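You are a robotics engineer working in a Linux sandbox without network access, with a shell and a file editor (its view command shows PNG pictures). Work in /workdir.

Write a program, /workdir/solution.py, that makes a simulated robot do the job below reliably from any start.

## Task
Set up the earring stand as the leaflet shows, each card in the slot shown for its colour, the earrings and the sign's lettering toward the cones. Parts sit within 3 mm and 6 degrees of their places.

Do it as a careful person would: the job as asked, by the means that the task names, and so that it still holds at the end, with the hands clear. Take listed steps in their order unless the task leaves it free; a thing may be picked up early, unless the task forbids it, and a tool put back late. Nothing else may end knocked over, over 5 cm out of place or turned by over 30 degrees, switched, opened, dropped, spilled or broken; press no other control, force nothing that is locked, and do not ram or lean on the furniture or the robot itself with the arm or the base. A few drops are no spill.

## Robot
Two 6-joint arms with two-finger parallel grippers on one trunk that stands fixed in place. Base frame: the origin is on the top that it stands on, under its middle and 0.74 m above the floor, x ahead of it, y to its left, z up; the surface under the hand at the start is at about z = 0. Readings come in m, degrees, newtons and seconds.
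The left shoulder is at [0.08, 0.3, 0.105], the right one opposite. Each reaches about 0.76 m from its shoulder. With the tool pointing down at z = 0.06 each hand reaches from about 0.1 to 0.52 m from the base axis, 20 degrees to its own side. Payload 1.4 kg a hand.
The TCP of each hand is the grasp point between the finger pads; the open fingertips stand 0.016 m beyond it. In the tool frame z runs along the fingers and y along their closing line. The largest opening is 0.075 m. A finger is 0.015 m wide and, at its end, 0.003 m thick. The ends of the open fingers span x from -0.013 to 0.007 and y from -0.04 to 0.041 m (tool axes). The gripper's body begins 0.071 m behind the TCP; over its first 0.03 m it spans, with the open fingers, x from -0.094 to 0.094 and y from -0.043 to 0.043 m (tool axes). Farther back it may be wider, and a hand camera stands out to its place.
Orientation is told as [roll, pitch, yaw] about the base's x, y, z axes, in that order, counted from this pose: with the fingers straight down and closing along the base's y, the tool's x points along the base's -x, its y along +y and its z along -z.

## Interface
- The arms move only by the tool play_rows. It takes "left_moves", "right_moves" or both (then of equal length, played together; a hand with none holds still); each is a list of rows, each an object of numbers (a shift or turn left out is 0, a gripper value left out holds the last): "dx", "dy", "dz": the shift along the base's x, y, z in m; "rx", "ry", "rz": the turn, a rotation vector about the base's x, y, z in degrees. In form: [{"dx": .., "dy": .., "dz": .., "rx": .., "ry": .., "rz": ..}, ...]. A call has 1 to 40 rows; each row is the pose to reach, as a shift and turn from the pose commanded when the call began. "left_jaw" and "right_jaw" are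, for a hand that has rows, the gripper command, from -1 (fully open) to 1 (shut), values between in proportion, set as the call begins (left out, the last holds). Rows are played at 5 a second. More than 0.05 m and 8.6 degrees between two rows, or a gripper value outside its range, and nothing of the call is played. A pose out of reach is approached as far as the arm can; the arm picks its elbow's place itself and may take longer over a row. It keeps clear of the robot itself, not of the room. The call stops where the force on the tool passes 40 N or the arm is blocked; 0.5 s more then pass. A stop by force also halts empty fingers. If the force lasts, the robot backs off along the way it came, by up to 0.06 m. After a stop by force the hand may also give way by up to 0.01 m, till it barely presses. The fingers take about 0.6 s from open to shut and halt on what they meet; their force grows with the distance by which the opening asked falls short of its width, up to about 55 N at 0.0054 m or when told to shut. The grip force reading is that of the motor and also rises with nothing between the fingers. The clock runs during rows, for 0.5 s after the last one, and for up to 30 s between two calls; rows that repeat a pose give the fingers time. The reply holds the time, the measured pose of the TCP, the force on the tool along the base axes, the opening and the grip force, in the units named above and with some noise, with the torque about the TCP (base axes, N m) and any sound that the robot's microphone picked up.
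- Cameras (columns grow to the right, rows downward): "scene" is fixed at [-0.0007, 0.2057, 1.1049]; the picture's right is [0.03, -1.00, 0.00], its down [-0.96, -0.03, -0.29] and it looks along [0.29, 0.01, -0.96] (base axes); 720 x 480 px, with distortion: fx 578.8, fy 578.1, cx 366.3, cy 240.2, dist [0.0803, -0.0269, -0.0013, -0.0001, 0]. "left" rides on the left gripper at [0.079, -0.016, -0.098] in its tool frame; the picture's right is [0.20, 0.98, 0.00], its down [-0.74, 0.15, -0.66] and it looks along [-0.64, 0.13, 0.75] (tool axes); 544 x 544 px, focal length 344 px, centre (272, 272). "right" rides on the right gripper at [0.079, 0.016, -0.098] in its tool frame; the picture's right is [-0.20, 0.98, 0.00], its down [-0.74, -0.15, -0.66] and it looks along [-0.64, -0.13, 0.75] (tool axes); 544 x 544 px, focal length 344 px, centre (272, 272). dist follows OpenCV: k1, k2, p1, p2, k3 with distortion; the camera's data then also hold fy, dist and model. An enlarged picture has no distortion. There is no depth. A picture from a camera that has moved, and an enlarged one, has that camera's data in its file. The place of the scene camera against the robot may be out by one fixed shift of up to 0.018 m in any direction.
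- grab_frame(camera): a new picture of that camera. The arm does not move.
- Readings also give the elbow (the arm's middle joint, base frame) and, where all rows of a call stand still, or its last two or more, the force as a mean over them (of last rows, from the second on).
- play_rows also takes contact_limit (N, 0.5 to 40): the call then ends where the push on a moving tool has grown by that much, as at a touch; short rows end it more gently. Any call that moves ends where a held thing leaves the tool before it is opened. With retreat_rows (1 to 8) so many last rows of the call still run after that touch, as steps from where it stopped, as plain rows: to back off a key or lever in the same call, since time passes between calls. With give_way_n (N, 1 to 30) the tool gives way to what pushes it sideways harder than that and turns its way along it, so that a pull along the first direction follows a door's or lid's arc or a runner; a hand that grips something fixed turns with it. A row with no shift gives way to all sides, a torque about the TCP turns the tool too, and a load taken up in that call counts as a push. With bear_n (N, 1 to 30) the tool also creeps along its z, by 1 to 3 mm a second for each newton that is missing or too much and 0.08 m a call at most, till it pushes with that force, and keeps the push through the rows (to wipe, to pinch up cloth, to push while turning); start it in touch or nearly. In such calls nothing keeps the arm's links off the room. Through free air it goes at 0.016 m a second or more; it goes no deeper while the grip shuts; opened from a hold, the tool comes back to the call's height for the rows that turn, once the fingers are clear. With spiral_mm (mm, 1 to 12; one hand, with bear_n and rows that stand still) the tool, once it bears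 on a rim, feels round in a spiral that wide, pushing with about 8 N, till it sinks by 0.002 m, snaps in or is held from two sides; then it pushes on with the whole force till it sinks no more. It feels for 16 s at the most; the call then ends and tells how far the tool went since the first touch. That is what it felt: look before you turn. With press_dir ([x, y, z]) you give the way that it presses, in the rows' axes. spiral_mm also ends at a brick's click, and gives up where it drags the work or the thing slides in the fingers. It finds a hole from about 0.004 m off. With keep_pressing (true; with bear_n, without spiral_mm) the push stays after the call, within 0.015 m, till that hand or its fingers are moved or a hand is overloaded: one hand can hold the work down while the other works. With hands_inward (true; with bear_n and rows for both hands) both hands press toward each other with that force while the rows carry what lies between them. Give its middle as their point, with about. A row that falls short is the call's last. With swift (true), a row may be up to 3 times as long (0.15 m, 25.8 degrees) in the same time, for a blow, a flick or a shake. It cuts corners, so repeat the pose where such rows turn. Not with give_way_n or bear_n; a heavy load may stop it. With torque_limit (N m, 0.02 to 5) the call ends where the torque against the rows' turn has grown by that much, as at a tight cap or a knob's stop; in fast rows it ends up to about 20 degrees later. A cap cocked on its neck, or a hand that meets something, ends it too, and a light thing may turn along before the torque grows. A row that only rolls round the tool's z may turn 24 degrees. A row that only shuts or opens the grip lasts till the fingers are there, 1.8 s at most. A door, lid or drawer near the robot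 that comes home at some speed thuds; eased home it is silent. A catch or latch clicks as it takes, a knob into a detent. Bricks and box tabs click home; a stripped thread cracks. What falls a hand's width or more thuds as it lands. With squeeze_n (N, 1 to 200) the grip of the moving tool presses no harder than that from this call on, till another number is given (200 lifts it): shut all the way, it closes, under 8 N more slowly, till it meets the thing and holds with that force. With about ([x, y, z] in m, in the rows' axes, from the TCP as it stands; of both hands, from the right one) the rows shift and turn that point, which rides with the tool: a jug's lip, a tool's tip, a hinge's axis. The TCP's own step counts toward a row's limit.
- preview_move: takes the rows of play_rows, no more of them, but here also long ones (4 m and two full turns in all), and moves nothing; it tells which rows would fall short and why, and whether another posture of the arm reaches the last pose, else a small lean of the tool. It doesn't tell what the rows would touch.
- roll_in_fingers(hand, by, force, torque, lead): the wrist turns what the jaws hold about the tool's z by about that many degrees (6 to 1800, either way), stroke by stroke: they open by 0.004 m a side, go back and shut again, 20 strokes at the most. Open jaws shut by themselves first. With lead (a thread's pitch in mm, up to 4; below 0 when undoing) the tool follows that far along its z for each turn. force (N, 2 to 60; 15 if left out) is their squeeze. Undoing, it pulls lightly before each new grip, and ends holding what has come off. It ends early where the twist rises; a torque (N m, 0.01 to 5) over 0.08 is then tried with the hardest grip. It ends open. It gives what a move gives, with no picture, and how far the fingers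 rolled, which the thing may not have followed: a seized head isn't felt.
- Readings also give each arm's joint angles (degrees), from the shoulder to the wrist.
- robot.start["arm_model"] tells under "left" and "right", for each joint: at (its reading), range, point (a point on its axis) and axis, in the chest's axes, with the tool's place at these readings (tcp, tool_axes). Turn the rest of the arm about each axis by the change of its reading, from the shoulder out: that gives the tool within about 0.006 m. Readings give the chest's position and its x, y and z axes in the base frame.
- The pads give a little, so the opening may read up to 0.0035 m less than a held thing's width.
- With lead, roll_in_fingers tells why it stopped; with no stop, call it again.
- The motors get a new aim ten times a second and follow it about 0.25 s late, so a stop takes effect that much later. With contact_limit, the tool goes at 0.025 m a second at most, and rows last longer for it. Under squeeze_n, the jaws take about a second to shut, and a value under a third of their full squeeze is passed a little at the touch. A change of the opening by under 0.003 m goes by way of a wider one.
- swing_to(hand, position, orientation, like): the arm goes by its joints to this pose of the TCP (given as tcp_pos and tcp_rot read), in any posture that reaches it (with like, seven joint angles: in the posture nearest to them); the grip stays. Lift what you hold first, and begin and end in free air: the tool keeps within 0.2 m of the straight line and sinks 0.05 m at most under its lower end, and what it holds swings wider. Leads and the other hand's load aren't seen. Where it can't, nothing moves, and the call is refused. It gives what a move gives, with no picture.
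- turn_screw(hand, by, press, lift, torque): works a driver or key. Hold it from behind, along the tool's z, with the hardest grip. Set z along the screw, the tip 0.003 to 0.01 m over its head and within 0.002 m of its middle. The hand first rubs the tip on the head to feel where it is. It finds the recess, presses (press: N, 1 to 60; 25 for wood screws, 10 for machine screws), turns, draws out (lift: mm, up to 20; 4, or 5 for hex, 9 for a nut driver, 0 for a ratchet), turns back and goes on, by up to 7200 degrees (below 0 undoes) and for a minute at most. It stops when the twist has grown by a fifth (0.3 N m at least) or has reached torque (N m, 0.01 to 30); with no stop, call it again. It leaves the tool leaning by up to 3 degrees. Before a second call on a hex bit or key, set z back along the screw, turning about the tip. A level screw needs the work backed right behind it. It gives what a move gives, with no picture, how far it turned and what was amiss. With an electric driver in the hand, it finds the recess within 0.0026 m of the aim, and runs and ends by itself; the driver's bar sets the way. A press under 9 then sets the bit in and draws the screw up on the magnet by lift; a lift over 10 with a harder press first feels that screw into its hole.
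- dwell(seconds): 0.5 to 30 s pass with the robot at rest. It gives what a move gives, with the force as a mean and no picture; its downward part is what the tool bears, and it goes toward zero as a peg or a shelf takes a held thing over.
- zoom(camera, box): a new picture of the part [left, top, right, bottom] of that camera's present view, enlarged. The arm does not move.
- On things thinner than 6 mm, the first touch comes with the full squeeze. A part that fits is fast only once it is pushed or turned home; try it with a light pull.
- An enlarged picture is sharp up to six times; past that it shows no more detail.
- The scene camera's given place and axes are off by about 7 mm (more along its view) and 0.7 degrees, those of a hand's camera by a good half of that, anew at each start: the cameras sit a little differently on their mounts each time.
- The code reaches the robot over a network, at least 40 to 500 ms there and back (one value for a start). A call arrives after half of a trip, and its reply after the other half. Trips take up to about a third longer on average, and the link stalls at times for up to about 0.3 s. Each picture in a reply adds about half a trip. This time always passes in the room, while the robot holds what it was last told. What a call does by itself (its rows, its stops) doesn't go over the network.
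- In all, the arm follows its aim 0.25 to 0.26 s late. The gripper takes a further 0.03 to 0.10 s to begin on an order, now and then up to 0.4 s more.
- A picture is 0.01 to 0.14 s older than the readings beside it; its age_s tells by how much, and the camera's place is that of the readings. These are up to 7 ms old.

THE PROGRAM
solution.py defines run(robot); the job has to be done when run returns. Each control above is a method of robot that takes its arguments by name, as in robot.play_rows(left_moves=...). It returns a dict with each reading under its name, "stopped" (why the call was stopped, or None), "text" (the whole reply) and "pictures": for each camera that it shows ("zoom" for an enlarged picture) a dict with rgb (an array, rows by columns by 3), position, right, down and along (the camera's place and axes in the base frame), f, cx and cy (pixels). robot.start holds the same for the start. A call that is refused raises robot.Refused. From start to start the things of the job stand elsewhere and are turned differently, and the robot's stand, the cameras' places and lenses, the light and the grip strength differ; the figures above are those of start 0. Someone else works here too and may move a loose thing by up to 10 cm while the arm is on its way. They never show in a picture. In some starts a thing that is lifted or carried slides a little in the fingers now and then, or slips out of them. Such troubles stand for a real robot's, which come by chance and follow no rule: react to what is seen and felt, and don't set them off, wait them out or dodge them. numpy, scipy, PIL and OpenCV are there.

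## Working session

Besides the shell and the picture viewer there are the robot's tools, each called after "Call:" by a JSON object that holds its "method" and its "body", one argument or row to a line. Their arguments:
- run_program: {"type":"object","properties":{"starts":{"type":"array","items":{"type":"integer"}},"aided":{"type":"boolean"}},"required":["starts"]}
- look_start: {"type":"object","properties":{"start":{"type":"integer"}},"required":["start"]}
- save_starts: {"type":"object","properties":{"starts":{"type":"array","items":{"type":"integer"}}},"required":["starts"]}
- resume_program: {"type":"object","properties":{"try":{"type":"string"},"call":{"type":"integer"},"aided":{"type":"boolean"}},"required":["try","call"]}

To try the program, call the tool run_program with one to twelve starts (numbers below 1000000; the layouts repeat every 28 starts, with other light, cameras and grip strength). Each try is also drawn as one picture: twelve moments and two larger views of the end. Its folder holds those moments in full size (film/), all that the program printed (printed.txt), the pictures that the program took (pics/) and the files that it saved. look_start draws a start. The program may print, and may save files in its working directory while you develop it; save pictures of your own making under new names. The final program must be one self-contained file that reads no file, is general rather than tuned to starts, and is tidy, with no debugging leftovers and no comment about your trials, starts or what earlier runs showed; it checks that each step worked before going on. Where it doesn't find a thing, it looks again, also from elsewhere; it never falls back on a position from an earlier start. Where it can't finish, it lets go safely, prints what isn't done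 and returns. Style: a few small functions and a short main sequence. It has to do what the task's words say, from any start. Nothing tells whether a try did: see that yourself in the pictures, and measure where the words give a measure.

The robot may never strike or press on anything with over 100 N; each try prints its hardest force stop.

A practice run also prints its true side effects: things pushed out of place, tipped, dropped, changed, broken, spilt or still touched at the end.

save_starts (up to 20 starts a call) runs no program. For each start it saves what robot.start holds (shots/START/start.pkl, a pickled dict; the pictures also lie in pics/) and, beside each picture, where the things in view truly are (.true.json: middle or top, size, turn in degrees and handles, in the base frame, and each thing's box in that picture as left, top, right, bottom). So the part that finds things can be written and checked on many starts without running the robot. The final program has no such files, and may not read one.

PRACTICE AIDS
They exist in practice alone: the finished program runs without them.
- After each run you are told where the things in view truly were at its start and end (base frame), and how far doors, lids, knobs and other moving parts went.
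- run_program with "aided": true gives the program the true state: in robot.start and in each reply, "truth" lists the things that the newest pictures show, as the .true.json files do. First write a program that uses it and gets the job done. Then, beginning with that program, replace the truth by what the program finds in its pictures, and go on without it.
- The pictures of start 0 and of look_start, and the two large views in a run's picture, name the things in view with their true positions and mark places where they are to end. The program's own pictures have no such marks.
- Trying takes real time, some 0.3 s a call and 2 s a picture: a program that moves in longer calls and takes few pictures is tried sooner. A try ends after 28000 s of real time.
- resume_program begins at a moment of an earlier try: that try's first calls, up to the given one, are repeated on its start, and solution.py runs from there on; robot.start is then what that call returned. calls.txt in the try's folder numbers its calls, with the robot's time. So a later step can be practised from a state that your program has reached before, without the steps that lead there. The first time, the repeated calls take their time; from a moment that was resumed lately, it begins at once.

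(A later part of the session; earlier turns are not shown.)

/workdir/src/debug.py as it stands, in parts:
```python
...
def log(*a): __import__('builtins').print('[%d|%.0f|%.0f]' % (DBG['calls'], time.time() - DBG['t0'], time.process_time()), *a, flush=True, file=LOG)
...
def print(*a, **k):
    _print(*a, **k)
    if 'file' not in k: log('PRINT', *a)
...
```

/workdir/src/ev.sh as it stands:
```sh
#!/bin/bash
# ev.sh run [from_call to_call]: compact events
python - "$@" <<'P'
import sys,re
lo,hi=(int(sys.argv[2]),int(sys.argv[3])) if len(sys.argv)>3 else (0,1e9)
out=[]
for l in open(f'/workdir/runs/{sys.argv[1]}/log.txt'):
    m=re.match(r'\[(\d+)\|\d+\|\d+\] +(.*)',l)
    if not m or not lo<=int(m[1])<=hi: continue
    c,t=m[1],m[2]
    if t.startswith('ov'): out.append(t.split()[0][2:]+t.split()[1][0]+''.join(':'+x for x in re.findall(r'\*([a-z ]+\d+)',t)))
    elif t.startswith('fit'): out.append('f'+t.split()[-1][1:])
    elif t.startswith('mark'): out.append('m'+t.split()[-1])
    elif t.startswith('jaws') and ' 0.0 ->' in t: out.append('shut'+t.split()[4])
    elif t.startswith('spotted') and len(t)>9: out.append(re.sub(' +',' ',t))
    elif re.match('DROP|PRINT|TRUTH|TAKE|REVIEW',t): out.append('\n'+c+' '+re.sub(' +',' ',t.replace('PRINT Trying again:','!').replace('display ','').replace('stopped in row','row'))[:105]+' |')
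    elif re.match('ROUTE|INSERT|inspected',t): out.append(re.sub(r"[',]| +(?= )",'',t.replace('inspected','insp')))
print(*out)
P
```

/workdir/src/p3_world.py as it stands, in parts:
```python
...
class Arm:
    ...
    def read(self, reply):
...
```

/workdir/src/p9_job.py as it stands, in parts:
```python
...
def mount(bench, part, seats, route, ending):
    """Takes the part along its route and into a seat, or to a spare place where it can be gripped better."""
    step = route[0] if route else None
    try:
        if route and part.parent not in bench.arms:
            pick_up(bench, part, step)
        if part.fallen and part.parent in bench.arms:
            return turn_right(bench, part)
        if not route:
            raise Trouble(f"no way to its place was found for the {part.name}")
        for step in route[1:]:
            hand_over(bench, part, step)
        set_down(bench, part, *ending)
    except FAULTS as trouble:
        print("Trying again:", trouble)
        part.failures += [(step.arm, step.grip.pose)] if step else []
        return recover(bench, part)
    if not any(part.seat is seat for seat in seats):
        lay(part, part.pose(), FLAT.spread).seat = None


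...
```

```bash
cd /workdir/src; cat p5_plan.py; cat vw.py lg.sh ed.py; cd ..; ./src/ev.sh 019_start41 0 330
```

```text
# ---------------------------------------------------------------- planning

Grip = namedtuple("Grip", "pose width cost")
Way = namedtuple("Way", "cost path gap floor")
Step = namedtuple("Step", "arm grip meeting")
Seat = namedtuple("Seat", "pose supports", defaults=[()])
LINKS = len(LINK_SPHERES)
JOINT_REACH = np.array([0.35, 0.35, 0.3, 0.22, 0.17, 0.1]) * RAD
BERTH, OPEN, FAR = 0.014, 0.022, 0.04
BACKING = shift(z=[0, -0.015, -0.035, -0.06])
REACHES = np.cumsum(np.linspace(0.003, 0.009, 16))


def gauge(bench, arm, load=None, skip=()):
    """A function that tells for postures how far the arm, with a load of points in the tool's axes, keeps from all else."""
    things = [(thing.shape, inv(thing.pose()).astype(np.float32)) for thing in bench.placed() + [bench.fence]
              if thing.parent is not arm and thing not in (bench.table, *skip)]
    others, widths = [each[:3 if bench.other(arm) in skip else None] for each in bench.other(arm).spheres()]

    def clearance(q, opening=None):
        middles, radii = arm.spheres(q, opening, load)
        middles, radii = middles.astype(np.float32), radii.astype(np.float32)
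        gaps = (norm(middles[:, LINKS:, None] - middles[:, None, :6], axis=-1) - radii[LINKS:, None] - radii[:6]).min((1, 2))
        points, sizes = middles[:, 2:].reshape(-1, 3), np.tile(radii[2:], len(q))
        rows, owners = np.ascontiguousarray(points.T), np.arange(len(points)) // (len(radii) - 2)
        barred = [norm((q - posture) * JOINT_REACH, axis=1) / 2 - 0.005 for posture in arm.barred]
        gaps = np.minimum.reduce([2 * (gaps - 0.016), wrist_reach(q) - 0.035, *barred]).clip(None, FAR)
        for shape, back in things:
            local = back[:3, :3] @ rows + back[:3, 3:]
            outside = np.maximum(np.float32(shape.low[:, None]) - local, local - np.float32(shape.high[:, None])).max(0)
            near = np.flatnonzero((outside - sizes).reshape(len(q), len(radii) - 2) < gaps[:, None])
            if len(near):
                np.minimum.at(gaps, owners[near], shape.distance(local[:, near].T) - sizes[near])
        near = np.flatnonzero(cdist(points, others[widths > 0.02]).min(1) < 0.18)
        np.minimum.at(gaps, owners[near], (cdist(points[near], others) - widths).min(1) - sizes[near])
        return gaps

    return clearance


def lazy_route(costs, verify, patience):
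    """The cheapest chain from node 0 to node 1, where verify gives a link's true cost once it is needed."""
    verified = set()
    for _ in range(patience):
        before = dijkstra(costs, indices=0, return_predecessors=True)[1]
        if before[1] < 0:
            return None
        chain = [1]
        while chain[0]:
            chain.insert(0, before[chain[0]])
        links = [link for link in zip(chain, chain[1:]) if link not in verified]
        if not links:
            return chain
        for link in links:
            costs[link] = verify(*link)
            verified.add(link)
    return None


def straight(a, b):
    """Postures on the way between two, a few millimetres apart."""
    return np.linspace(a, b, int(norm((b - a) * JOINT_REACH) / 0.007) + 2)


def random_postures(count):
    return rng.uniform([-110, -75, 30, -70, -75, -112], [110, 60, 165, 85, 75, 112], (count, 6))


def exits(clearance, arm, q, count=40):
    """Short ways from a posture out into the open, the best first; they are made of straight moves of the tool."""
    def rank(cost, gap):
        return cost - 30 * np.minimum(gap, OPEN) - (gap > OPEN)

    gap = clearance(q[None])[0]
    ways = [Way(0, q[None], gap, min(gap - 0.001, 0.7 * gap, BERTH))]
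    for stage in range(5):
        if stage and sum(way.gap > OPEN for way in ways) > 2:
            break
        for way in sorted(ways, key=lambda way: rank(way.cost * rng.random(), way.gap) - 0.01 * stage * len(way.path) * rng.random())[:3]:
            T, moves = arm.frames(way.path[-1])[-1], rng.normal(size=(count, 6)) * rng.random((count, 1)) * [1, 1, 1, 3, 3, 3]
            share = rng.random(count)
            moves[:5], share[:5] = 0, np.linspace(0, 1, 5)
            moves[:, :3] += np.outer(share, [0, 0, 1]) - np.outer(1 - share, T[:3, 2])
            moves /= norm(moves * [1, 1, 1, 0.1, 0.1, 0.1], axis=1, keepdims=True)
            steps = (moves[:, None] * REACHES[:, None]).reshape(-1, 6)
            lines = arm.solve(shift(*T[:3, 3]) @ twist(steps) @ shift(*-T[:3, 3]) @ T)
            gaps, k = np.full(len(lines), -1.0), joint_room(lines) > min(1, joint_room(q))
            gaps[k] = clearance(lines[k])
            for line, row in zip(lines.reshape(count, -1, 6), gaps.reshape(count, -1)):
                gained = np.maximum.accumulate(row.clip(None, OPEN))
                free = np.logical_and.accumulate(row >= np.maximum(way.floor, np.minimum(gained / 2, gained - 0.0005)))
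                lengths = norm(np.diff(np.vstack([way.path[-1:], line[free]]), axis=0) * JOINT_REACH, axis=1)
                costs = way.cost + np.cumsum(lengths * hardship(row[free]))
                if free.any() and lengths.max() < 0.05:
                    ways += [Way(costs[end], np.vstack([way.path, line[:end + 1]]), row[end], max(way.floor, min(row[end] / 2, row[end] - 0.0005, OPEN / 2)))
                             for end in {np.argmin(rank(costs * weight, row[free])) for weight in (1, -0.1 * (row[free].max() < OPEN) + 0.001)}]
    return sorted(ways, key=lambda way: rank(way.cost, way.gap))[:25]


def hardship(gaps):
    return 0.06 / (np.maximum(gaps, 0) + 0.003)


def load_points(arm):
    return arm.load and apply(inv(arm.pose()) @ arm.load.pose(), arm.load.kind.filling)


def find_path(bench, arm, goal):
    """Postures from the present one to the goal that keep clear of everything, and their clearances."""
    clearance = gauge(bench, arm, load_points(arm))
    direct = straight(arm.q, goal)
    gaps = clearance(direct)
    if gaps[-1] < -0.001:
        raise NoWay("the goal is blocked")
    if gaps.min() > 0.025 or len(direct) < 14 and gaps.min() > gaps[[0, -1]].min() - 0.0007:
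        return direct, gaps
    ways = [exits(clearance, arm, q) for q in (arm.q, goal)]
    doors = ways[0] + ways[1]

    def verify(i, j):
        if i == 0 or j == 1:
            return costs[i, j]
        way = straight(nodes[i], nodes[j])
        needed = np.minimum(0.8 * room[[i, j]] + 0.2 * cdist(way * JOINT_REACH, scaled[[i, j]]), BERTH).min(1)
        for k in (slice(len(way) % 5, None, 5), slice(None))[len(way) < 12:]:
            gaps = clearance(way[k])
            if (gaps < needed[k]).any():
                away = norm(scaled - way[k][np.argmin(gaps - needed[k])] * JOINT_REACH, axis=1)
                costs[:] += 0.4 * np.exp((lengths - away - away[:, None]) / 0.012)
                return np.inf
        return lengths[i, j] * hardship(gaps).mean() + 0.01

    for count in (50, 200):
        blend = arm.q + rng.random((2 * count, 1)) * (goal - arm.q)
        blend += rng.random((2 * count, 1)) * (random_postures(2 * count) * [0, 1, 1, 1, 1, 1] + blend * [1, 0, 0, 0, 0, 0] - blend)
        raised = arm.solve(shift(z=np.linspace(0.03, 0.2, 8))[:, None] @ arm.frames(np.array([way[0][1][-1] for way in ways]))[-1])
        nodes = np.vstack([raised.reshape(-1, 6), blend, random_postures(count)])
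        nodes = nodes[joint_room(nodes) > 1]
        nodes = np.vstack([arm.q, goal, *[door[1][-1] for door in doors], nodes[clearance(nodes) > OPEN]])
        scaled, room = nodes * JOINT_REACH, clearance(nodes)
        lengths = cdist(scaled, scaled)
        costs = lengths * (1.5 + lengths) + lengths.clip(0, 0.1) * (hardship(room) + hardship(room)[:, None]) + 0.01
        costs[:2], costs[:, :2] = np.inf, np.inf
        costs[0, 2:2 + len(ways[0])] = [door[0] + 0.001 for door in ways[0]]
        costs[2 + len(ways[0]):2 + len(doors), 1] = [door[0] + 0.001 for door in ways[1]]
        chain = lazy_route(costs, verify, 6 * count)
        if chain:
            path = np.vstack([doors[chain[1] - 2][1]] + [straight(nodes[i], nodes[j])[1:] for i, j in zip(chain[1:], chain[2:-1])]
                             + [doors[chain[-2] - 2][1][-2::-1]])
            return path, clearance(path)
    raise NoWay("no free way was found")


def grips(shape, *groups):
    """All ways to hold a shape, from groups of (closing axis, width, cost, points to close on, how far the TCP stays back)."""
    turns = (rot("y", np.arange(0, 360, 15))[:, None] @ rot("z", [0, 180]) @ DOWN).reshape(-1, 4, 4)
    hand, found = hand_spheres(1), []
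    for axes, width, cost, points, back in groups:
        spheres = apply(BACKING, hand[:, :3] + hand[:, 4:] * [0, (width + 3) * MM, 0])
        for point in np.array(points) * MM:
            poses = shift(*point) @ axes @ turns @ shift(z=-back * MM)
            for stage in spheres:
                gaps = shape.distance(apply(poses, stage).reshape(-1, 3)).reshape(-1, len(hand)) - hand[:, 3]
                poses = poses[gaps.min(1) > MM]
            found += [(pose, width * MM, cost + 8 * norm(point - shape.middle)) for pose in poses]
    return Grip(*map(np.array, zip(*found)))


def shallow(part, grip):
    """Which grips hold by the very fingertips; these are set on the ground to take a flat thing up."""
    return part.shape.distance(grip.pose[..., :3, 3].reshape(-1, 3)) > 0.012


def pose_costs(bench, arm, part, grip, poses, rise):
    """How awkward it is to hold the part at these poses by these grips and to raise it from there."""
    tools = poses @ grip.pose
    q = arm.solve(np.array([tools, shift(z=rise) @ tools, tools @ shift(z=-0.04)]))
    room = np.minimum(joint_room(q), np.nan_to_num(q[..., 2]) - 22)
    costs = np.where(room[:2].min(0) > 2, np.clip(12 - room[:2].min(0), 0, None) / 4 + (room[2] < 2), np.inf)
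    clearance = gauge(bench, arm, skip=(part, bench.other(arm)))
    for which, weight in ((0, 1), (1, 0.5), (2, 0.5)):
        k = np.flatnonzero(np.isfinite(costs) & (room[which] > 0))
        if len(k):
            gaps = clearance(q[which, k], grip.width[k] + 0.008)
            if not which:
                shut = clearance(q[0, k], grip.width[k])
                gaps = np.minimum(gaps, shut - 0.0015 * (shut < gaps - 0.0005))
            costs[k] += weight * np.clip(0.014 - gaps, 0, None) / 0.006
            costs[k[gaps < 0.0015]] += 3 if which == 2 else np.inf
    return costs


def sight_costs(arm, part, grip):
    """How badly the hand's own camera sees the part's mating points with these grips."""
    points = apply(inv(grip.pose @ arm.camera.pivot), part.kind.mates)
    slopes = points[..., :2] / np.maximum(points[..., 2:], 1e-3)
    return 1.5 * ((abs(slopes) > 0.72).any(-1) | (slopes[..., 1] > 0.25)).mean(-1)


def seat_costs(bench, arm, part, grip, seats):
    """For each grip the cost of its best way into one of the seats, and the seat and the part's pose in it."""
    best, choice = np.full(len(grip.pose), np.inf), [None] * len(grip.pose)
    for seat in seats:
        for turn, extra in part.kind.turns:
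            k = np.flatnonzero(best > extra)
            costs = extra + pose_costs(bench, arm, part, pick(grip, k), bench.plinth.pose() @ seat.pose @ turn, part.kind.rise)
            for i, cost in zip(k, costs):
                if cost < best[i]:
                    best[i], choice[i] = cost, (seat, turn)
    slant = 1 + grip.pose[:, 2, 2]
    return best + 2 * slant + 20 * shallow(part, grip) + sight_costs(arm, part, grip), choice


def failure_costs(arm, part, grip):
    """A cost for grips like those that have gone wrong before."""
    return sum(8 * np.exp(-norm(change(pose, grip.pose) / [0.03, 0.03, 0.03, 0.7, 0.7, 0.7], axis=1))
               for hand, pose in part.failures if hand is arm)


def pick(grip, which):
    return Grip(*[column[which] for column in grip])


def hands_gap(giver, held, taker, wanted, every=1):
    """The gap between a hand that holds a part and one that comes for it, for each pair of grips."""
    a = apply(held.pose, giver.hand_points(held.width + 0.008))[..., ::every, :]
    b = apply(wanted.pose, taker.hand_points(wanted.width + 0.008))[..., ::every, :]
    radii = giver.hand[::every, 3, None] + taker.hand[::every, 3]
    return np.array([(cdist(b.reshape(-1, 3), one).reshape(len(b), -1, len(one)) - radii.T).min((1, 2)) for one in a])


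def meeting(bench, part, giver, held, wanted):
    """A posture in which the giver can pass the part to the other hand's grip, and its cost."""
    taker = bench.other(giver)
    leaving, coming = [Grip(grip.pose @ BACKING, np.full(len(BACKING), grip.width + 0.008), 0) for grip in (held, wanted)]
    gaps = hands_gap(giver, leaving, taker, coming)
    if min(gaps[0].min(), gaps[:, 0].min()) < 0.005:
        return None, np.inf
    own, tools = giver.offers
    tools = tools @ inv(held.pose) @ wanted.pose
    k = np.flatnonzero(joint_room(joint_angles(taker.side, tools)) > 5)
    own, tools = own[k], tools[k]
    other, back = taker.solve(tools), taker.solve(tools @ shift(z=-0.045))
    room = np.minimum.reduce([joint_room(own), joint_room(other), joint_room(back), np.nan_to_num(other[:, 2]) - 25])
    for i in [i for i in np.argsort(-room)[:12] if room[i] > 5]:
        load = apply(inv(held.pose), part.kind.filling)
        skip = part, giver, taker
        (a, ra), (b, rb) = giver.spheres(own[i], held.width), taker.spheres(other[i], wanted.width)
        between = cdist(a, b) - ra[:, None] - rb
        gap = min(between[:LINKS].min(), between[:, :LINKS].min(), (cdist(apply(giver.frames(own[i])[-1], load), b) - rb)[:, :LINKS].min(),
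                  gauge(bench, giver, load, skip)(own[[i]], held.width)[0],
                  gauge(bench, taker, None, skip)(np.array([other[i], back[i]]), wanted.width + 0.02).min())
        if gap > 0.02:
            return own[i], max(15 - room[i], 0) / 10 + max(0.02 - between.min(), 0) / 0.02
    return None, np.inf


def spare_seats(bench, part, count=8):
    """Free, level places on the table or a board where the part could stand for a while."""
    def distances(points):
        return np.min([thing.shape.distance(apply(inv(thing.pose()), points.reshape(-1, 3)))
                       for thing in bench.placed() if thing is not part], axis=0).reshape(len(points), -1)

    low, high = part.shape.low, part.shape.high
    poses = shift(*rng.uniform((0.12, -0.4), (0.45, 0.55), (600, 2)).T, rng.choice([0, 0.009], 600)) @ rot("z", rng.uniform(0, 360, 600))
    poses = poses[distances(apply(poses, box(*np.c_[low, high][:2], [-0.002]))).max(1) < 0]
    around = box(*[np.arange(a - 0.02, b + 0.025, 0.008) for a, b in zip(low[:2], high)], [0.004])
    return [Seat(inv(bench.plinth.pose()) @ pose) for pose in poses[distances(apply(poses, around)).min(1) > 0][:count]]


def promising_grips(bench, arm, part, seats):
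    """A choice of grips for one hand, the costs to begin and to end with each, and how it ends."""
    def best(count, *costs):
        return np.unique([np.argsort(cost + 3 * rng.random(len(cost)))[:count] for cost in costs])

    grip = part.kind.grips
    if part.parent is arm:
        grip = Grip(*map(np.concatenate, zip(grip, pick(Grip(inv(part.pose()) @ arm.pose(), np.array(arm.width), np.array(0)), None))))
    start = np.full(len(grip.pose), np.inf)
    if part.parent is arm:
        start[-1] = 0
    elif part.parent not in bench.arms:
        start = pose_costs(bench, arm, part, grip, part.pose(), part.kind.rise) + grip.cost + failure_costs(arm, part, grip)
    k = best(3000 // len(part.kind.turns), start, grip.cost)
    grip, start = pick(grip, k), start[k]
    end, choices = seat_costs(bench, arm, part, grip, seats)
    grip, end = grip._replace(cost=grip.cost + failure_costs(arm, part, grip)), end + failure_costs(arm, part, grip)
    k = np.union1d(best(50, start, end + grip.cost, grip.cost), np.argmin(start + end))
    return pick(grip, k), start[k], end[k], [choices[i] for i in k]


def plan_route(bench, part, seats):
    """The grips by which the part gets into a seat, or first to a spare one; that seat with the part's turn; the cost."""
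    def verify(i, j):
        if min(i, j) < 2 or max(i, j) >= len(steps):
            return costs[i, j]
        meetings[i, j], extra = meeting(bench, part, steps[i][0], steps[i][1], steps[j][1])
        return costs[i, j] + extra - 1

    nodes, starts, ends, choices = zip(*[promising_grips(bench, arm, part, seats) for arm in bench.arms])
    steps = [None, None] + [(arm, pick(grip, i)) for arm, grip in zip(bench.arms, nodes) for i in range(len(grip.pose))]
    costs, hands = np.full((len(steps) + 8,) * 2, np.inf), np.split(np.arange(2, len(steps)), [len(starts[0])])
    costs[0, np.concatenate(hands)], costs[np.concatenate(hands), 1] = np.concatenate(starts) + 0.01, np.concatenate(ends) + 0.01
    endings, meetings = {(i, 1): choice for i, choice in enumerate(sum(choices, []), 2)}, {}
    if (costs[0] + costs[:, 1]).min() > 8:
        passing = np.where(hands_gap(bench.arms[0], nodes[0], bench.arms[1], nodes[1], 4) > 0.008, 7.0, np.inf)
        costs[np.ix_(*hands)], costs[np.ix_(*hands[::-1])] = passing + nodes[1].cost, passing.T + nodes[0].cost
        for j, spare in enumerate(spare_seats(bench, part) if part.kind.stands else [], len(steps)):
            for arm, grip, k in zip(bench.arms, nodes, hands):
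                costs[k, j], ways = seat_costs(bench, arm, part, grip, [spare])
                costs[j, k] = 7 + grip.cost + pose_costs(bench, arm, part, grip, bench.plinth.pose() @ spare.pose, part.kind.rise)
                endings.update({(i, j): way for i, way in zip(k, ways)})
    chain = lazy_route(costs, verify, 600)
    if not chain:
        return None, None, np.inf
    links = list(zip(chain, chain[1:]))
    last = [link in endings for link in links].index(True)
    return [Step(*steps[j], meetings.get((i, j))) for i, j in links[:last]], endings[links[last]], sum(costs[link] for link in links)
# usage: vw.py run cols scale n1 n2 ...  (raw views; prefix o for overlay)
import sys,pickle,cv2,numpy as np
sys.path.insert(0,'/workdir/dev');from mont import mont
run=sys.argv[1];V=None;ims=[]
for a in sys.argv[4:]:
    if ':' in a: run,a=a.split(':');V=None
    if a[0]=='o': im=cv2.imread(f'/workdir/runs/{run}/ov{int(a[1:]):03d}.jpg');im=cv2.resize(im,None,fx=1/1.5*float(sys.argv[3]),fy=1/1.5*float(sys.argv[3]),interpolation=cv2.INTER_AREA)
    else:
        V=V or {d['n']:d for d in pickle.load(open(f'/workdir/runs/{run}/views.pkl','rb'))}
        im=cv2.imdecode(V[int(a)]['png'],1)[...,::-1];im=(255*(im/255.)**.75).astype(np.uint8);im=cv2.resize(im,None,fx=float(sys.argv[3]),fy=float(sys.argv[3]),interpolation=cv2.INTER_AREA)
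    ims.append(np.ascontiguousarray(im))
mont(ims,int(sys.argv[2]),'/workdir/v/a.png',1,sys.argv[4:])
#!/bin/bash
# lg.sh run from to [width]
sed -n "$2,$3p" /workdir/runs/$1/log.txt | grep -v -E "^  File|^    [~^a-z]|^$|fric" | cut -c1-${4:-170} | sed 's/^\[\([0-9]*\)|[0-9]*|[0-9]*\]  */\1 /'
def sub(f,a,b):
    s=open(f).read();assert s.count(a)==1,(f,a,s.count(a));open(f,'w').write(s.replace(a,b))
def between(f,a,b,new):
    s=open(f).read();i=s.index(a);j=s.index(b,i) if b else len(s);open(f,'w').write(s[:i]+new+s[j:])
1s f.90 f.30 f.56 spotted plinth [277.1 254.1 19.4] yaw -89 up 1.00 2l:plin97 3s f.42 f.61 spotted card board [331.9 -34.9 12.9] yaw -90 up 1.00 4r:card97 5s f.46 6l f.33 7s f.30 8s f.34 9s f.39 10l f.92 spotted part board [335.6 553.5 14.8] yaw -89 up 1.00 11l:part95 12l:leaf93 insp leaflet True [568. 211.5 134.1] yaw -89 up 1.00 f.86 f.77 13r 14r 15r 16r 17r:card100 18s:card76 19s:blue100:oran97:red 51:whit98 20l 21l 22l 23l 24l:side84:side91:sign98 f.88 f.20 f.76 f.25 25s f.93 f.23 spotted rail [588.8 538.6 13.8] yaw -98 up 1.00 26l:rail66:leaf98 f.89 spotted rail [600.6 599.5 11.1] yaw 81 up 1.00 27l:rail99 28s f.23 29s f.25 30l f.63 spotted rail [146.7 458.7 14.2] yaw -158 up 1.00 31l:rail97 32s f.73 f.24 spotted cone [438.1 99.1 21.6] yaw 91 up 1.00 33l:cone81:leaf93 f.87 spotted cone [429.1 80.5 10.2] yaw -3 up -0.27 34l:cone30:leaf87 f.96 spotted cone [429.2 91.9 26.8] yaw 86 up 1.00 35l:cone94:leaf87 36s f.65 spotted cone [616. 0.3 8.2] yaw -89 up -0.23 37r:cone37:leaf100 f.40 38s f.86 spotted cone [129.3 163.6 26.3] yaw -129 up 1.00 39l:cone100:leaf96 ROUTE side [left] 27.5 ROUTE side [left] 1.4 
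92 TAKE side left at [ 0. -6. 78.] z [ 0. 0.7 -0.7] x [-0. -0.7 -0.7] | 40l:side90 shut5.7 41l:side97 INSERT side 42l:side94 43s 44l:side96 45s 46l:side95 47l:side95 ROUTE side [left] 1.4 
113 TAKE side left at [ 0. -6. 78.] z [ 0. 0.7 -0.7] x [-0. -0.7 -0.7] | 48l:side90 shut5.6 49l:side97 INSERT side 50l:side95 51s 52l:side95 53s 54l:side96 55l:side83 ROUTE rail [left] 1.5 
137 TAKE rail left at [-20. 0. 21.] z [-0.3 0. -1. ] x [ 1. -0. -0.3] | 56l:rail89 57l:rail84 shut21.7 58l:rail87 INSERT rail 59l:rail85 60s 61l:rail86 62s 63l:rail85 64l:rail92 65l:rail93 ROUTE rail [left right left] 30.9 
160 TAKE rail left at [-22.1 3.6 27. ] z [ 0.7 -0.2 -0.7] x [-0.7 -0.2 -0.7] | 66l:rail73 67l:rail88 shut21.4 68l:rail67 
173 TAKE rail right at [20. 0. 5.] z [-0.3 0. 1. ] x [1. 0. 0.3] | 69r:rail30 
176 ! the rail isn't where it was | 70l:rail63 71s:plin91 ROUTE rail [left right left] 13.7 
183 TAKE rail right at [20. 0. 21.] z [-0.3 0. 1. ] x [-1. -0. -0.3] | 72r:rail85 shut24.7 
197 TAKE rail left at [-20. 0. 21.] z [-0.3 0. -1. ] x [ 1. -0. -0.3] | 73l:rail42 
200 ! the rail isn't where it was | 74r:rail94 75s:plin91 ROUTE rail [right left] 8.3 
206 TAKE rail left at [-40. 0. 5.] z [ 0.5 0. -0.9] x [-0.9 0. -0.5] | 76l:rail86 shut21.8 INSERT rail 77l:rail84 78s 79l:rail84 80s 81l:rail86 82s:plin79 83l:rail86 84l:rail69 85l:rail81 ROUTE yellow card [right left] 16.2 
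248 TAKE yellow card right at [ 0. 0. 62.] z [-0.3 0. -1. ] x [ 1. -0. -0.3] | 86r:yell41 
251 ! the yellow card isn't where it was | 87s:plin89 
256 TRUTH yellow card [0.328, -0.088, 0.044] -90.0 4 [0.012, 0.076] | 88r:yell59 89r:yell42 insp yellow card False [320.3 -98.7 43.9] yaw -91 up 1.00 90s f.88 spotted yellow card [306.5 203.5 33.4] yaw 166 up 0.14 91l:yell50:leaf100 f.41 92s f.46 93s f.00 spotted yellow card [378.8 -67.5 13.2] yaw -59 up -0.00 94r:yell4:leaf88 f.68 spotted yellow card [426.4 52.4 11.6] yaw 90 up -0.03 95r:yell35:leaf92 f.77 spotted yellow card [310.2 56.6 11.7] yaw 88 up 0.11 96l:yell15 f.55 97r f.45 98s f.97 spotted yellow card [369. -70.1 14.9] yaw -53 up -0.20 99r:yell10:leaf98 f.97 spotted yellow card [150.6 803. 10.2] yaw 134 up -0.14 100l:yell0 f.73 spotted yellow card [225.5 660.8 13.3] yaw 0 up -0.01 101l:yell9 f.57 102s f.54 103s f.47 104r f.63 spotted yellow card [ 365.9 -146.7 13.1] yaw 0 up -0.06 105r:yell23 f.50 106s f.49 107s f.71 spotted yellow card [308.5 299.2 31. ] yaw 171 up 0.08 108l:yell69:leaf100 f.59 109s f.32 110s f.85 spotted yellow card [369.2 -72.2 15.2] yaw -53 up -0.18 111r:yell13:leaf97 f.93 spotted yellow card [ 369.9 -149.1 12.5] yaw -1 up -0.05 112r:leaf91 f.54 113s f.32 114s f.24 115s f.51 
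314 ! NotFound('not found: yellow card') | 
314 PRINT SKIPPED yellow card | ROUTE blue card [right] 2.7 
315 TAKE blue card right at [ 0. 0. 62.] z [-0.9 0. -0.5] x [ 0.5 -0. -0.9] | 116r:blue18 
318 ! the blue card isn't where it was | 117s:plin85 
324 TRUTH blue card [0.408, -0.144, 0.044] -90.0 4 [0.012, 0.076] | 118r:blue29 insp blue card False [ 396.3 -159.5 43.6] yaw -92 up 1.00 119s f.83 spotted blue card [ 480.4 -123.5 4.3] yaw -66 up -0.04 120r:blue4 f.49
```

```bash
cd /workdir/src; export OMP_NUM_THREADS=1; python vw.py 019_start41 4 0.8 o4 o13 o16 o17 o18 o19 o86 o88; grep -n "ov1[3-9] \|ov4 \|ov3 \|ov8[6-9] \|ov2[0-4] " ../runs/019_start41/log.txt | cut -c1-220; cat ../runs/019_start41/printed.txt | head -5; ls ../runs/019_start41 | grep -v "^ov" | head -20
```

```text
14:[10|101|16]   ov3 scene plin92 
19:[12|135|25]   ov4 right plin53 *card97 
54:[33|324|54]   ov13 right plin29 card90 
56:[35|336|55]   ov14 right plin48 card74 part21 
58:[37|344|56]   ov15 right plin42 part9 
60:[40|361|58]   ov16 right plin45 card99 part25 
62:[42|377|60]   ov17 right plin40 *card100 
64:[43|383|61]   ov18 scene plin61 *card76 
66:[44|388|63]   ov19 scene plin75 card82 *blue100 *oran97 *red 51 *whit98 
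70:[47|403|64]   ov20 left plin100 part85 
72:[49|412|65]   ov21 left plin99 card39 part92 
74:[51|422|66]   ov22 left plin98 card75 part100 oran77 
76:[53|432|67]   ov23 left plin99 part98 
78:[55|444|69]   ov24 left part96 *side84 *side91 *sign98 
333:[251|1619|245]   ov86 right plin58 card85 side9 rail12 cone3 blue45 oran58 whit67 *yell41 
339:[255|1631|246]   ov87 scene *plin89 card74 part75 side100 side97 rail86 rail99 sign100 
343:[257|1644|249]   ov88 right plin25 card43 side71 rail16 blue18 oran45 whit26 *yell59 
345:[259|1655|252]   ov89 right card44 blue35 whit20 *yell42 
Trying again: the rail isn't where it was
Trying again: the rail isn't where it was
Trying again: the yellow card isn't where it was
Trying again: NotFound('not found: yellow card')
SKIPPED yellow card
calls.txt
film
film.png
log.txt
pics
printed.txt
solution.py
views.pkl
```

View /workdir/v/a.png

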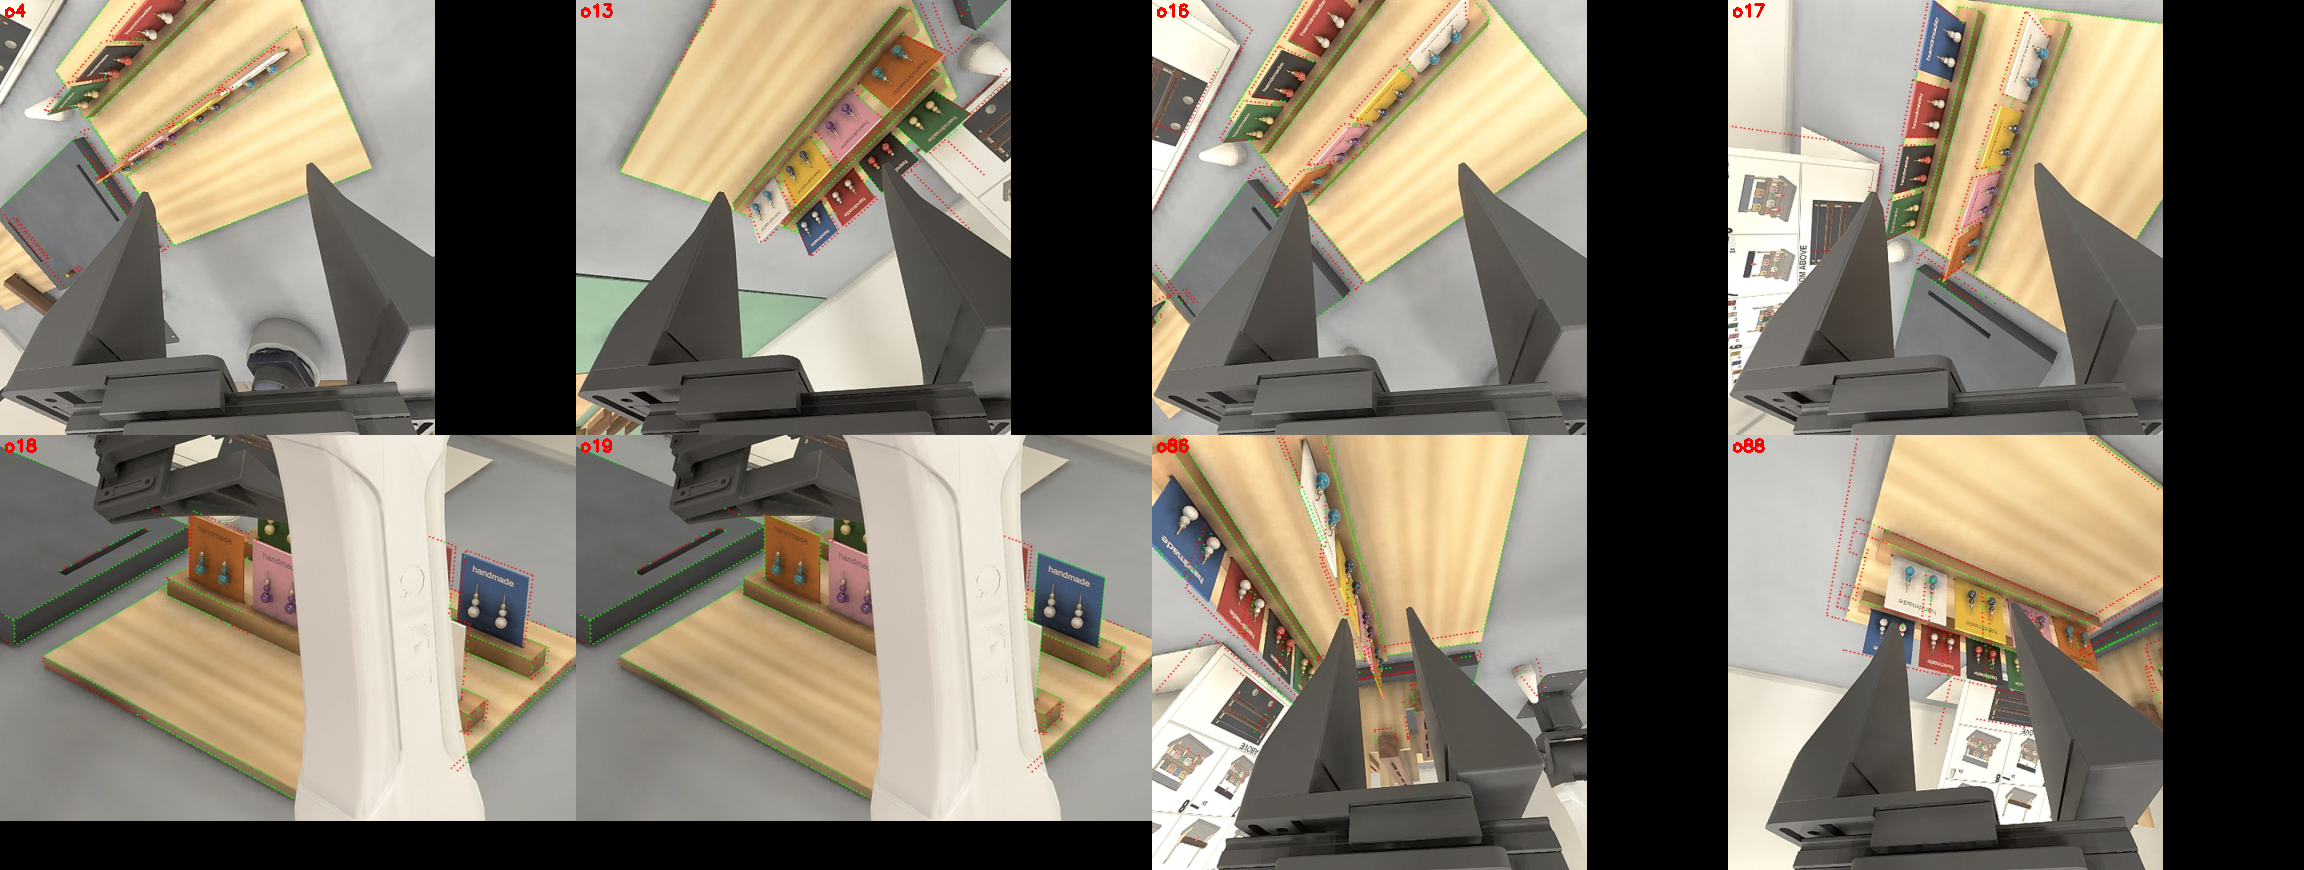

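```bash
cd /workdir; cat > src/st.py <<'E'
import sys,re,glob,numpy as np
for d in sorted(sum([glob.glob(f'/workdir/runs/{r}_start*') for r in sys.argv[1:]],[])):
    S={}
    try: L=open(d+'/log.txt').read().split('\n')
    except: continue
    for l in L:
        if 'DROP' in l: break
        m=re.match(r'\[.*?\] +ov(\d+) (\w+) (.*)',l)
        if m:
            for k,v in re.findall(r'(plin|card|part)(\d+)',m[3]): S.setdefault((m[2][0],k),[]).append(int(v))
    print(d.split('/')[-1],' '.join('%s.%s %d/%d m%d'%(c,k[:2],sum(x<60 for x in S[c,k]),len(S[c,k]),np.median(S[c,k])) for c in 'lrs' for k in('plin','card','part') if (c,k) in S))
E
python src/st.py 018 019
```

```text
018_start33 l.pl 0/38 m95 l.ca 8/24 m73 l.pa 3/47 m90 r.pl 7/52 m90 r.ca 7/48 m89 r.pa 12/28 m63 s.pl 2/34 m84 s.ca 4/16 m81 s.pa 1/33 m89
018_start34 l.pl 1/23 m88 l.ca 10/17 m58 l.pa 2/31 m89 r.pl 2/44 m95 r.ca 13/39 m83 r.pa 20/39 m57 s.pl 11/28 m67 s.ca 0/30 m99 s.pa 0/26 m95
018_start39 l.pl 1/26 m98 l.ca 8/17 m63 l.pa 4/30 m91 r.pl 0/17 m93 r.ca 0/14 m95 r.pa 1/8 m86 s.pl 0/18 m95 s.ca 0/18 m96 s.pa 0/14 m98
018_start40 l.pl 1/41 m92 l.ca 4/25 m76 l.pa 5/36 m82 r.pl 3/58 m92 r.ca 5/32 m86 r.pa 1/50 m96 s.pl 0/39 m93 s.ca 0/37 m92 s.pa 0/36 m98
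018_start41 l.pl 1/7 m95 l.ca 0/3 m97 l.pa 1/4 m87 r.pl 0/2 m93 r.ca 2/4 m66 r.pa 0/1 m85 s.pl 0/25 m89 s.ca 0/24 m72 s.pa 0/20 m73
018_start42 l.pl 1/23 m94 l.ca 4/10 m61 l.pa 5/29 m80 r.pl 1/9 m100 r.ca 1/12 m96 r.pa 1/2 m74 s.pl 0/23 m90 s.ca 0/21 m99 s.pa 0/20 m100
018_start43 l.pl 0/2 m89 l.pa 1/2 m72 r.pl 0/5 m99 r.ca 0/4 m97 s.pl 0/30 m96 s.ca 0/29 m71 s.pa 20/29 m38
018_start45 l.pl 2/44 m94 l.ca 14/46 m79 l.pa 7/36 m81 r.pl 0/15 m99 r.ca 1/17 m98 r.pa 4/10 m79 s.pl 0/26 m94 s.ca 0/27 m97 s.pa 4/22 m72
018_start51 l.pl 0/13 m99 l.ca 2/4 m75 l.pa 0/11 m88 r.pl 0/4 m93 r.ca 0/7 m99 r.pa 2/3 m57 s.pl 0/8 m97 s.ca 0/9 m90 s.pa 1/3 m68
018_start53 l.pl 5/50 m89 l.ca 6/27 m87 l.pa 10/48 m86 r.pl 1/44 m86 r.ca 4/37 m88 r.pa 1/26 m88 s.pl 0/35 m96 s.ca 2/34 m88 s.pa 7/34 m91
019_start39 l.pl 0/18 m96 l.ca 5/10 m55 l.pa 3/18 m95 r.pl 0/4 m100 r.ca 0/7 m96 r.pa 0/2 m76 s.pl 0/9 m93 s.ca 0/9 m98 s.pa 1/6 m80
019_start41 l.pl 0/43 m97 l.ca 5/28 m77 l.pa 5/37 m86 r.pl 13/15 m42 r.ca 13/27 m61 r.pa 3/5 m25 s.pl 0/53 m90 s.ca 0/43 m74 s.pa 1/30 m78
019_start42 l.pl 2/16 m85 l.ca 1/5 m78 l.pa 2/25 m88 r.pl 0/10 m97 r.ca 1/11 m95 r.pa 3/5 m51 s.pl 0/10 m94 s.ca 0/8 m85 s.pa 0/6 m99
019_start43 l.pl 0/11 m81 l.ca 5/5 m50 l.pa 1/12 m92 r.pl 0/11 m99 r.ca 0/10 m98 r.pa 4/6 m37 s.pl 1/15 m78 s.ca 2/13 m68 s.pa 4/11 m66
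019_start45 l.pl 0/18 m93 l.ca 8/14 m58 l.pa 6/24 m82 r.pl 0/11 m99 r.ca 2/7 m99 r.pa 5/8 m58 s.pl 2/15 m96 s.ca 0/16 m97 s.pa 9/11 m46
019_start51 l.pl 2/26 m90 l.ca 9/19 m63 l.pa 5/20 m79 r.pl 0/7 m96 r.ca 1/9 m98 r.pa 1/4 m82 s.pl 3/23 m95 s.ca 2/18 m90 s.pa 2/11 m62
019_start60 l.pl 0/11 m91 l.ca 5/9 m56 l.pa 0/11 m92 r.pl 0/6 m96 r.ca 0/6 m98 r.pa 1/4 m81 s.pl 0/5 m100 s.ca 0/6 m87 s.pa 2/3 m58
019_start62 l.pl 0/7 m99 l.ca 1/2 m70 l.pa 2/11 m86 r.pl 0/4 m100 r.ca 0/9 m96 r.pa 0/3 m90 s.pl 0/2 m96 s.ca 0/4 m95 s.pa 0/1 m69
019_start64 l.pl 0/18 m90 l.ca 2/10 m79 l.pa 2/24 m87 r.pl 1/5 m97 r.ca 1/6 m96 r.pa 1/2 m69 s.pl 0/8 m99 s.ca 0/10 m96 s.pa 0/7 m92
019_start66 l.pl 0/31 m94 l.ca 7/23 m64 l.pa 1/31 m74 r.pl 0/32 m93 r.ca 12/49 m83 r.pa 1/12 m89 s.pl 0/28 m98 s.ca 0/28 m97 s.pa 0/25 m100
019_start68 l.pl 0/10 m98 l.ca 0/2 m83 l.pa 0/12 m83 r.pl 0/5 m99 r.ca 0/7 m98 r.pa 0/1 m70 s.pl 0/5 m92 s.ca 0/5 m99 s.pa 1/2 m59
019_start74 l.pl 0/24 m92 l.ca 1/16 m75 l.pa 1/25 m83 r.pl 2/11 m93 r.ca 0/11 m96 r.pa 3/8 m97 s.pl 0/16 m99 s.ca 0/14 m97 s.pa 0/11 m93
```

```bash
cd /workdir; for d in runs/019_start*; do echo "== $d"; grep -E "PRINT|DROP" $d/log.txt | sed -E 's/^\[([0-9]+)\|[0-9]+\|[0-9]+\] +/\1 /; s/PRINT //; s/Trying again: //; s/ at \[.*//; s/the //g; s/ card//; s/isn.t where it was/GONE/; s/no way to its place was found for/NOROUTE/; s/NotFound\(.not found:/NF/; s/(left|right) arm was stopped: /\1 /' | grep -v "test drop" | cut -c1-48 | tr '\n' ';'; echo; done
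```

```text
== runs/019_start39
115 DROP rail;212 rail didn't go in;245 DROP yellow;266 DROP blue;287 DROP orange;300 black GONE;317 right stopped in row 25 (right hand): held t;377 NF blue');377 SKIPPED blue;477 right stopped in row 14 (right hand): held t;534 NF yellow');534 SKIPPED yellow;538 red GONE;557 DROP white;575 DROP green;589 pink GONE;606 DROP red;743 red GONE;770 left stopped in row 1 (left hand): held thin;790 red GONE;806 hand missed red;915 NOROUTE red;924 SKIPPED red;928 sign GONE;943 DROP sign;998 NF sign');998 SKIPPED sign;1015 plinth GONE;1065 Not done: sign, yellow, blue card, red card;
== runs/019_start41
176 rail GONE;200 rail GONE;251 yellow GONE;314 NF yellow');314 SKIPPED yellow;318 blue GONE;380 NF blue');380 SKIPPED blue;390 DROP orange;408 black GONE;436 NOROUTE orange;443 NOROUTE orange;449 NOROUTE orange;463 NOROUTE orange;470 NOROUTE orange;476 NOROUTE orange;482 SKIPPED orange;492 DROP red;513 DROP white;544 green GONE;602 NF green');602 SKIPPED green;642 pink didn't go in;670 red isn't in hand;691 white GONE;707 goal is blocked;723 hand didn't get to red;747 hand didn't get to red;812 white GONE;839 right stopped in row 15 (right hand): held t;901 NF white');901 SKIPPED white;905 sign GONE;919 DROP sign;990 NF sign');990 SKIPPED sign;1016 cone GONE;1074 NF cone');1074 SKIPPED cone;1077 Not done: cone, sign, yellow, blue card, or;
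== runs/019_start42
126 DROP rail;185 no free way was found;189 no free way was found;193 no free way was found;197 no free way was found;201 no free way was found;205 no free way was found;208 SKIPPED rail;208 Giving up: no free way was found;208 Not done: rail, cone, cone, sign, yellow, bl;
== runs/019_start43
113 DROP side;171 NF side');171 SKIPPED side;171 Giving up: structure;173 Not done: side, rail, rail, cone, cone, sign;
== runs/019_start45
97 plinth GONE;160 DROP rail;219 yellow GONE;314 DROP yellow;340 DROP black;441 it can't be told which way round black is;460 it can't be told which way round black is;479 it can't be told which way round black is;498 it can't be told which way round black is;564 DROP red;695 NOROUTE red;732 NOROUTE red;771 red GONE;831 NF red');831 SKIPPED red;867 DROP cone;890 cone GONE;944 plinth GONE;1004 Not done: red;
== runs/019_start51
191 DROP yellow;298 DROP black;320 black GONE;331 black GONE;480 white GONE;673 DROP cone;722 The stand is set up.;
== runs/019_start60
95 DROP side;155 NF side');155 SKIPPED side;155 Giving up: structure;157 Not done: side, rail, rail, cone, cone, sign;
== runs/019_start62
68 DROP side;118 side GONE;134 hand missed side;149 hand missed side;164 hand missed side;180 goal is blocked;201 NOROUTE side;209 SKIPPED side;209 Giving up: structure;211 Not done: side, rail, rail, cone, cone, sign;
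== runs/019_start64
142 DROP rail;162 left stopped in row 9 (left hand): held thin;183 attempt to get argmin of an empty sequence;281 DROP blue;303 DROP orange;329 DROP black;389 orange GONE;405 orange GONE;453 NOROUTE black;459 NOROUTE black;465 NOROUTE black;471 NOROUTE black;477 NOROUTE black;483 NOROUTE black;489 SKIPPED black;493 red GONE;503 white GONE;513 green GONE;524 pink GONE;587 DROP white;628 DROP pink;715 left stopped in row 1 (right hand): held thi;779 DROP sign;833 NF sign');833 SKIPPED sign;844 DROP cone;908 Not done: sign, black;
== runs/019_start66
245 goal is out of reach;360 DROP pink;370 NOROUTE pink;377 NOROUTE pink;409 pink GONE;472 cone GONE;514 DROP cone;562 The stand is set up.;
== runs/019_start68
67 DROP side;104 NOROUTE side;110 NOROUTE side;116 NOROUTE side;122 NOROUTE side;128 NOROUTE side;134 NOROUTE side;140 SKIPPED side;140 Giving up: structure;141 Not done: side, rail, rail, cone, cone, sign;
== runs/019_start74
188 DROP blue;245 NF blue');245 SKIPPED blue;254 DROP orange;314 black didn't go in;356 black didn't go in;399 black didn't go in;531 DROP white;551 DROP green;616 NF green');616 SKIPPED green;619 pink GONE;634 DROP pink;697 NF pink');697 SKIPPED pink;810 cone didn't go in;850 cone didn't go in;896 right out of reach;914 right out of reach;945 Not done: blue, green card, pink card;
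```

```bash
cd /workdir; g(){ grep -E "^\[($2)\|" runs/019_start$1/log.txt | grep -E " ov[0-9]" | sed -E 's/^\[([0-9]+)\|[0-9]+\|[0-9]+\] +/\1 /' | cut -c1-170; }; echo 64; g 64 "49[2-9]|50[0-3]|51[2-3]|52[3-4]"; echo 45; g 45 "21[89]|22[0-9]|9[67]"; echo 51; g 51 "479|48[0-9]"; echo 39; g 39 "299|300|53[78]|58[89]|92[78]|101[45]"; echo 74; g 74 "61[89]"
```

```text
64
493 ov154 left card100 blac88 *red 43 gree8 
497 ov155 scene *plin98 card95 part85 side97 side93 rail94 rail81 cone43 sign97 yell54 blue100 oran100 blac86 red 31 gree9 pink25 
499 ov156 right card94 cone80 blac84 *red 100 whit30 gree20 pink28 
503 ov157 left card87 red 100 *whit43 gree45 pink13 
513 ov160 left plin82 card84 side83 blac92 red 100 *gree29 pink22 
524 ov163 left plin97 card94 side94 rail70 cone82 yell100 red 100 whit58 gree95 *pink20 
45
96 ov40 left plin63 card69 *side94 yell78 blue87 oran80 blac100 red 100 gree76 pink86 rel [ 0.2 -3.6 24.  -4.8 -0.1  0.3]
97 ov41 scene *plin56 card100 part5 side25 rail93 sign94 oran99 pink100 rel [ 0.2 -3.6 24.  -4.8 -0.1  0.3]
219 ov79 left card98 *yell38 blue100 oran60 blac100 red 100 pink97 
224 ov80 scene *plin82 card96 part75 side89 side98 rail96 rail94 sign97 yell79 blue93 oran91 blac100 red 100 gree100 pink92 
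226 ov81 right plin95 card98 side89 *yell94 blue100 oran65 blac100 red 96 gree94 pink89 
51
480 ov155 right card89 cone87 *whit18 
484 ov156 scene *plin82 card91 part78 side91 rail89 rail77 sign100 blue50 oran62 blac55 whit41 
486 ov157 right card98 cone88 *whit98 
39
300 ov100 right plin79 card91 side100 side81 rail97 rail70 cone84 yell40 oran99 *blac36 red 8 gree62 pink85 
538 ov191 right plin72 card94 side90 side76 rail100 rail96 cone73 oran89 blac100 *red 23 gree80 pink84 
589 ov204 right plin91 card93 side94 side77 rail95 rail88 cone96 oran100 whit57 gree100 *pink37 
928 ov313 left part85 *sign26 
1014 ov348 left plin69 part79 side63 rail10 *cone97 whit18 rel [-15.9  -2.3  41.2  -1.4   5.8  -5.4]
1015 ov349 scene *plin59 card100 part93 side91 side91 rail67 rail64 cone100 oran30 blac59 whit7 gree71 pink66 rel [-16.   -2.4  41.   -1.3   5.8  -5.5]
74
619 ov213 right plin91 card98 part100 side96 side91 rail80 rail77 cone10 whit83 *pink5 
```

```bash
cd /workdir/src; export OMP_NUM_THREADS=1; python vw.py 019_start64 4 0.9 o154 o156 o157 o163 019_start45:o79 019_start51:o155 019_start39:o191 o313
```

```text
(no output)
```

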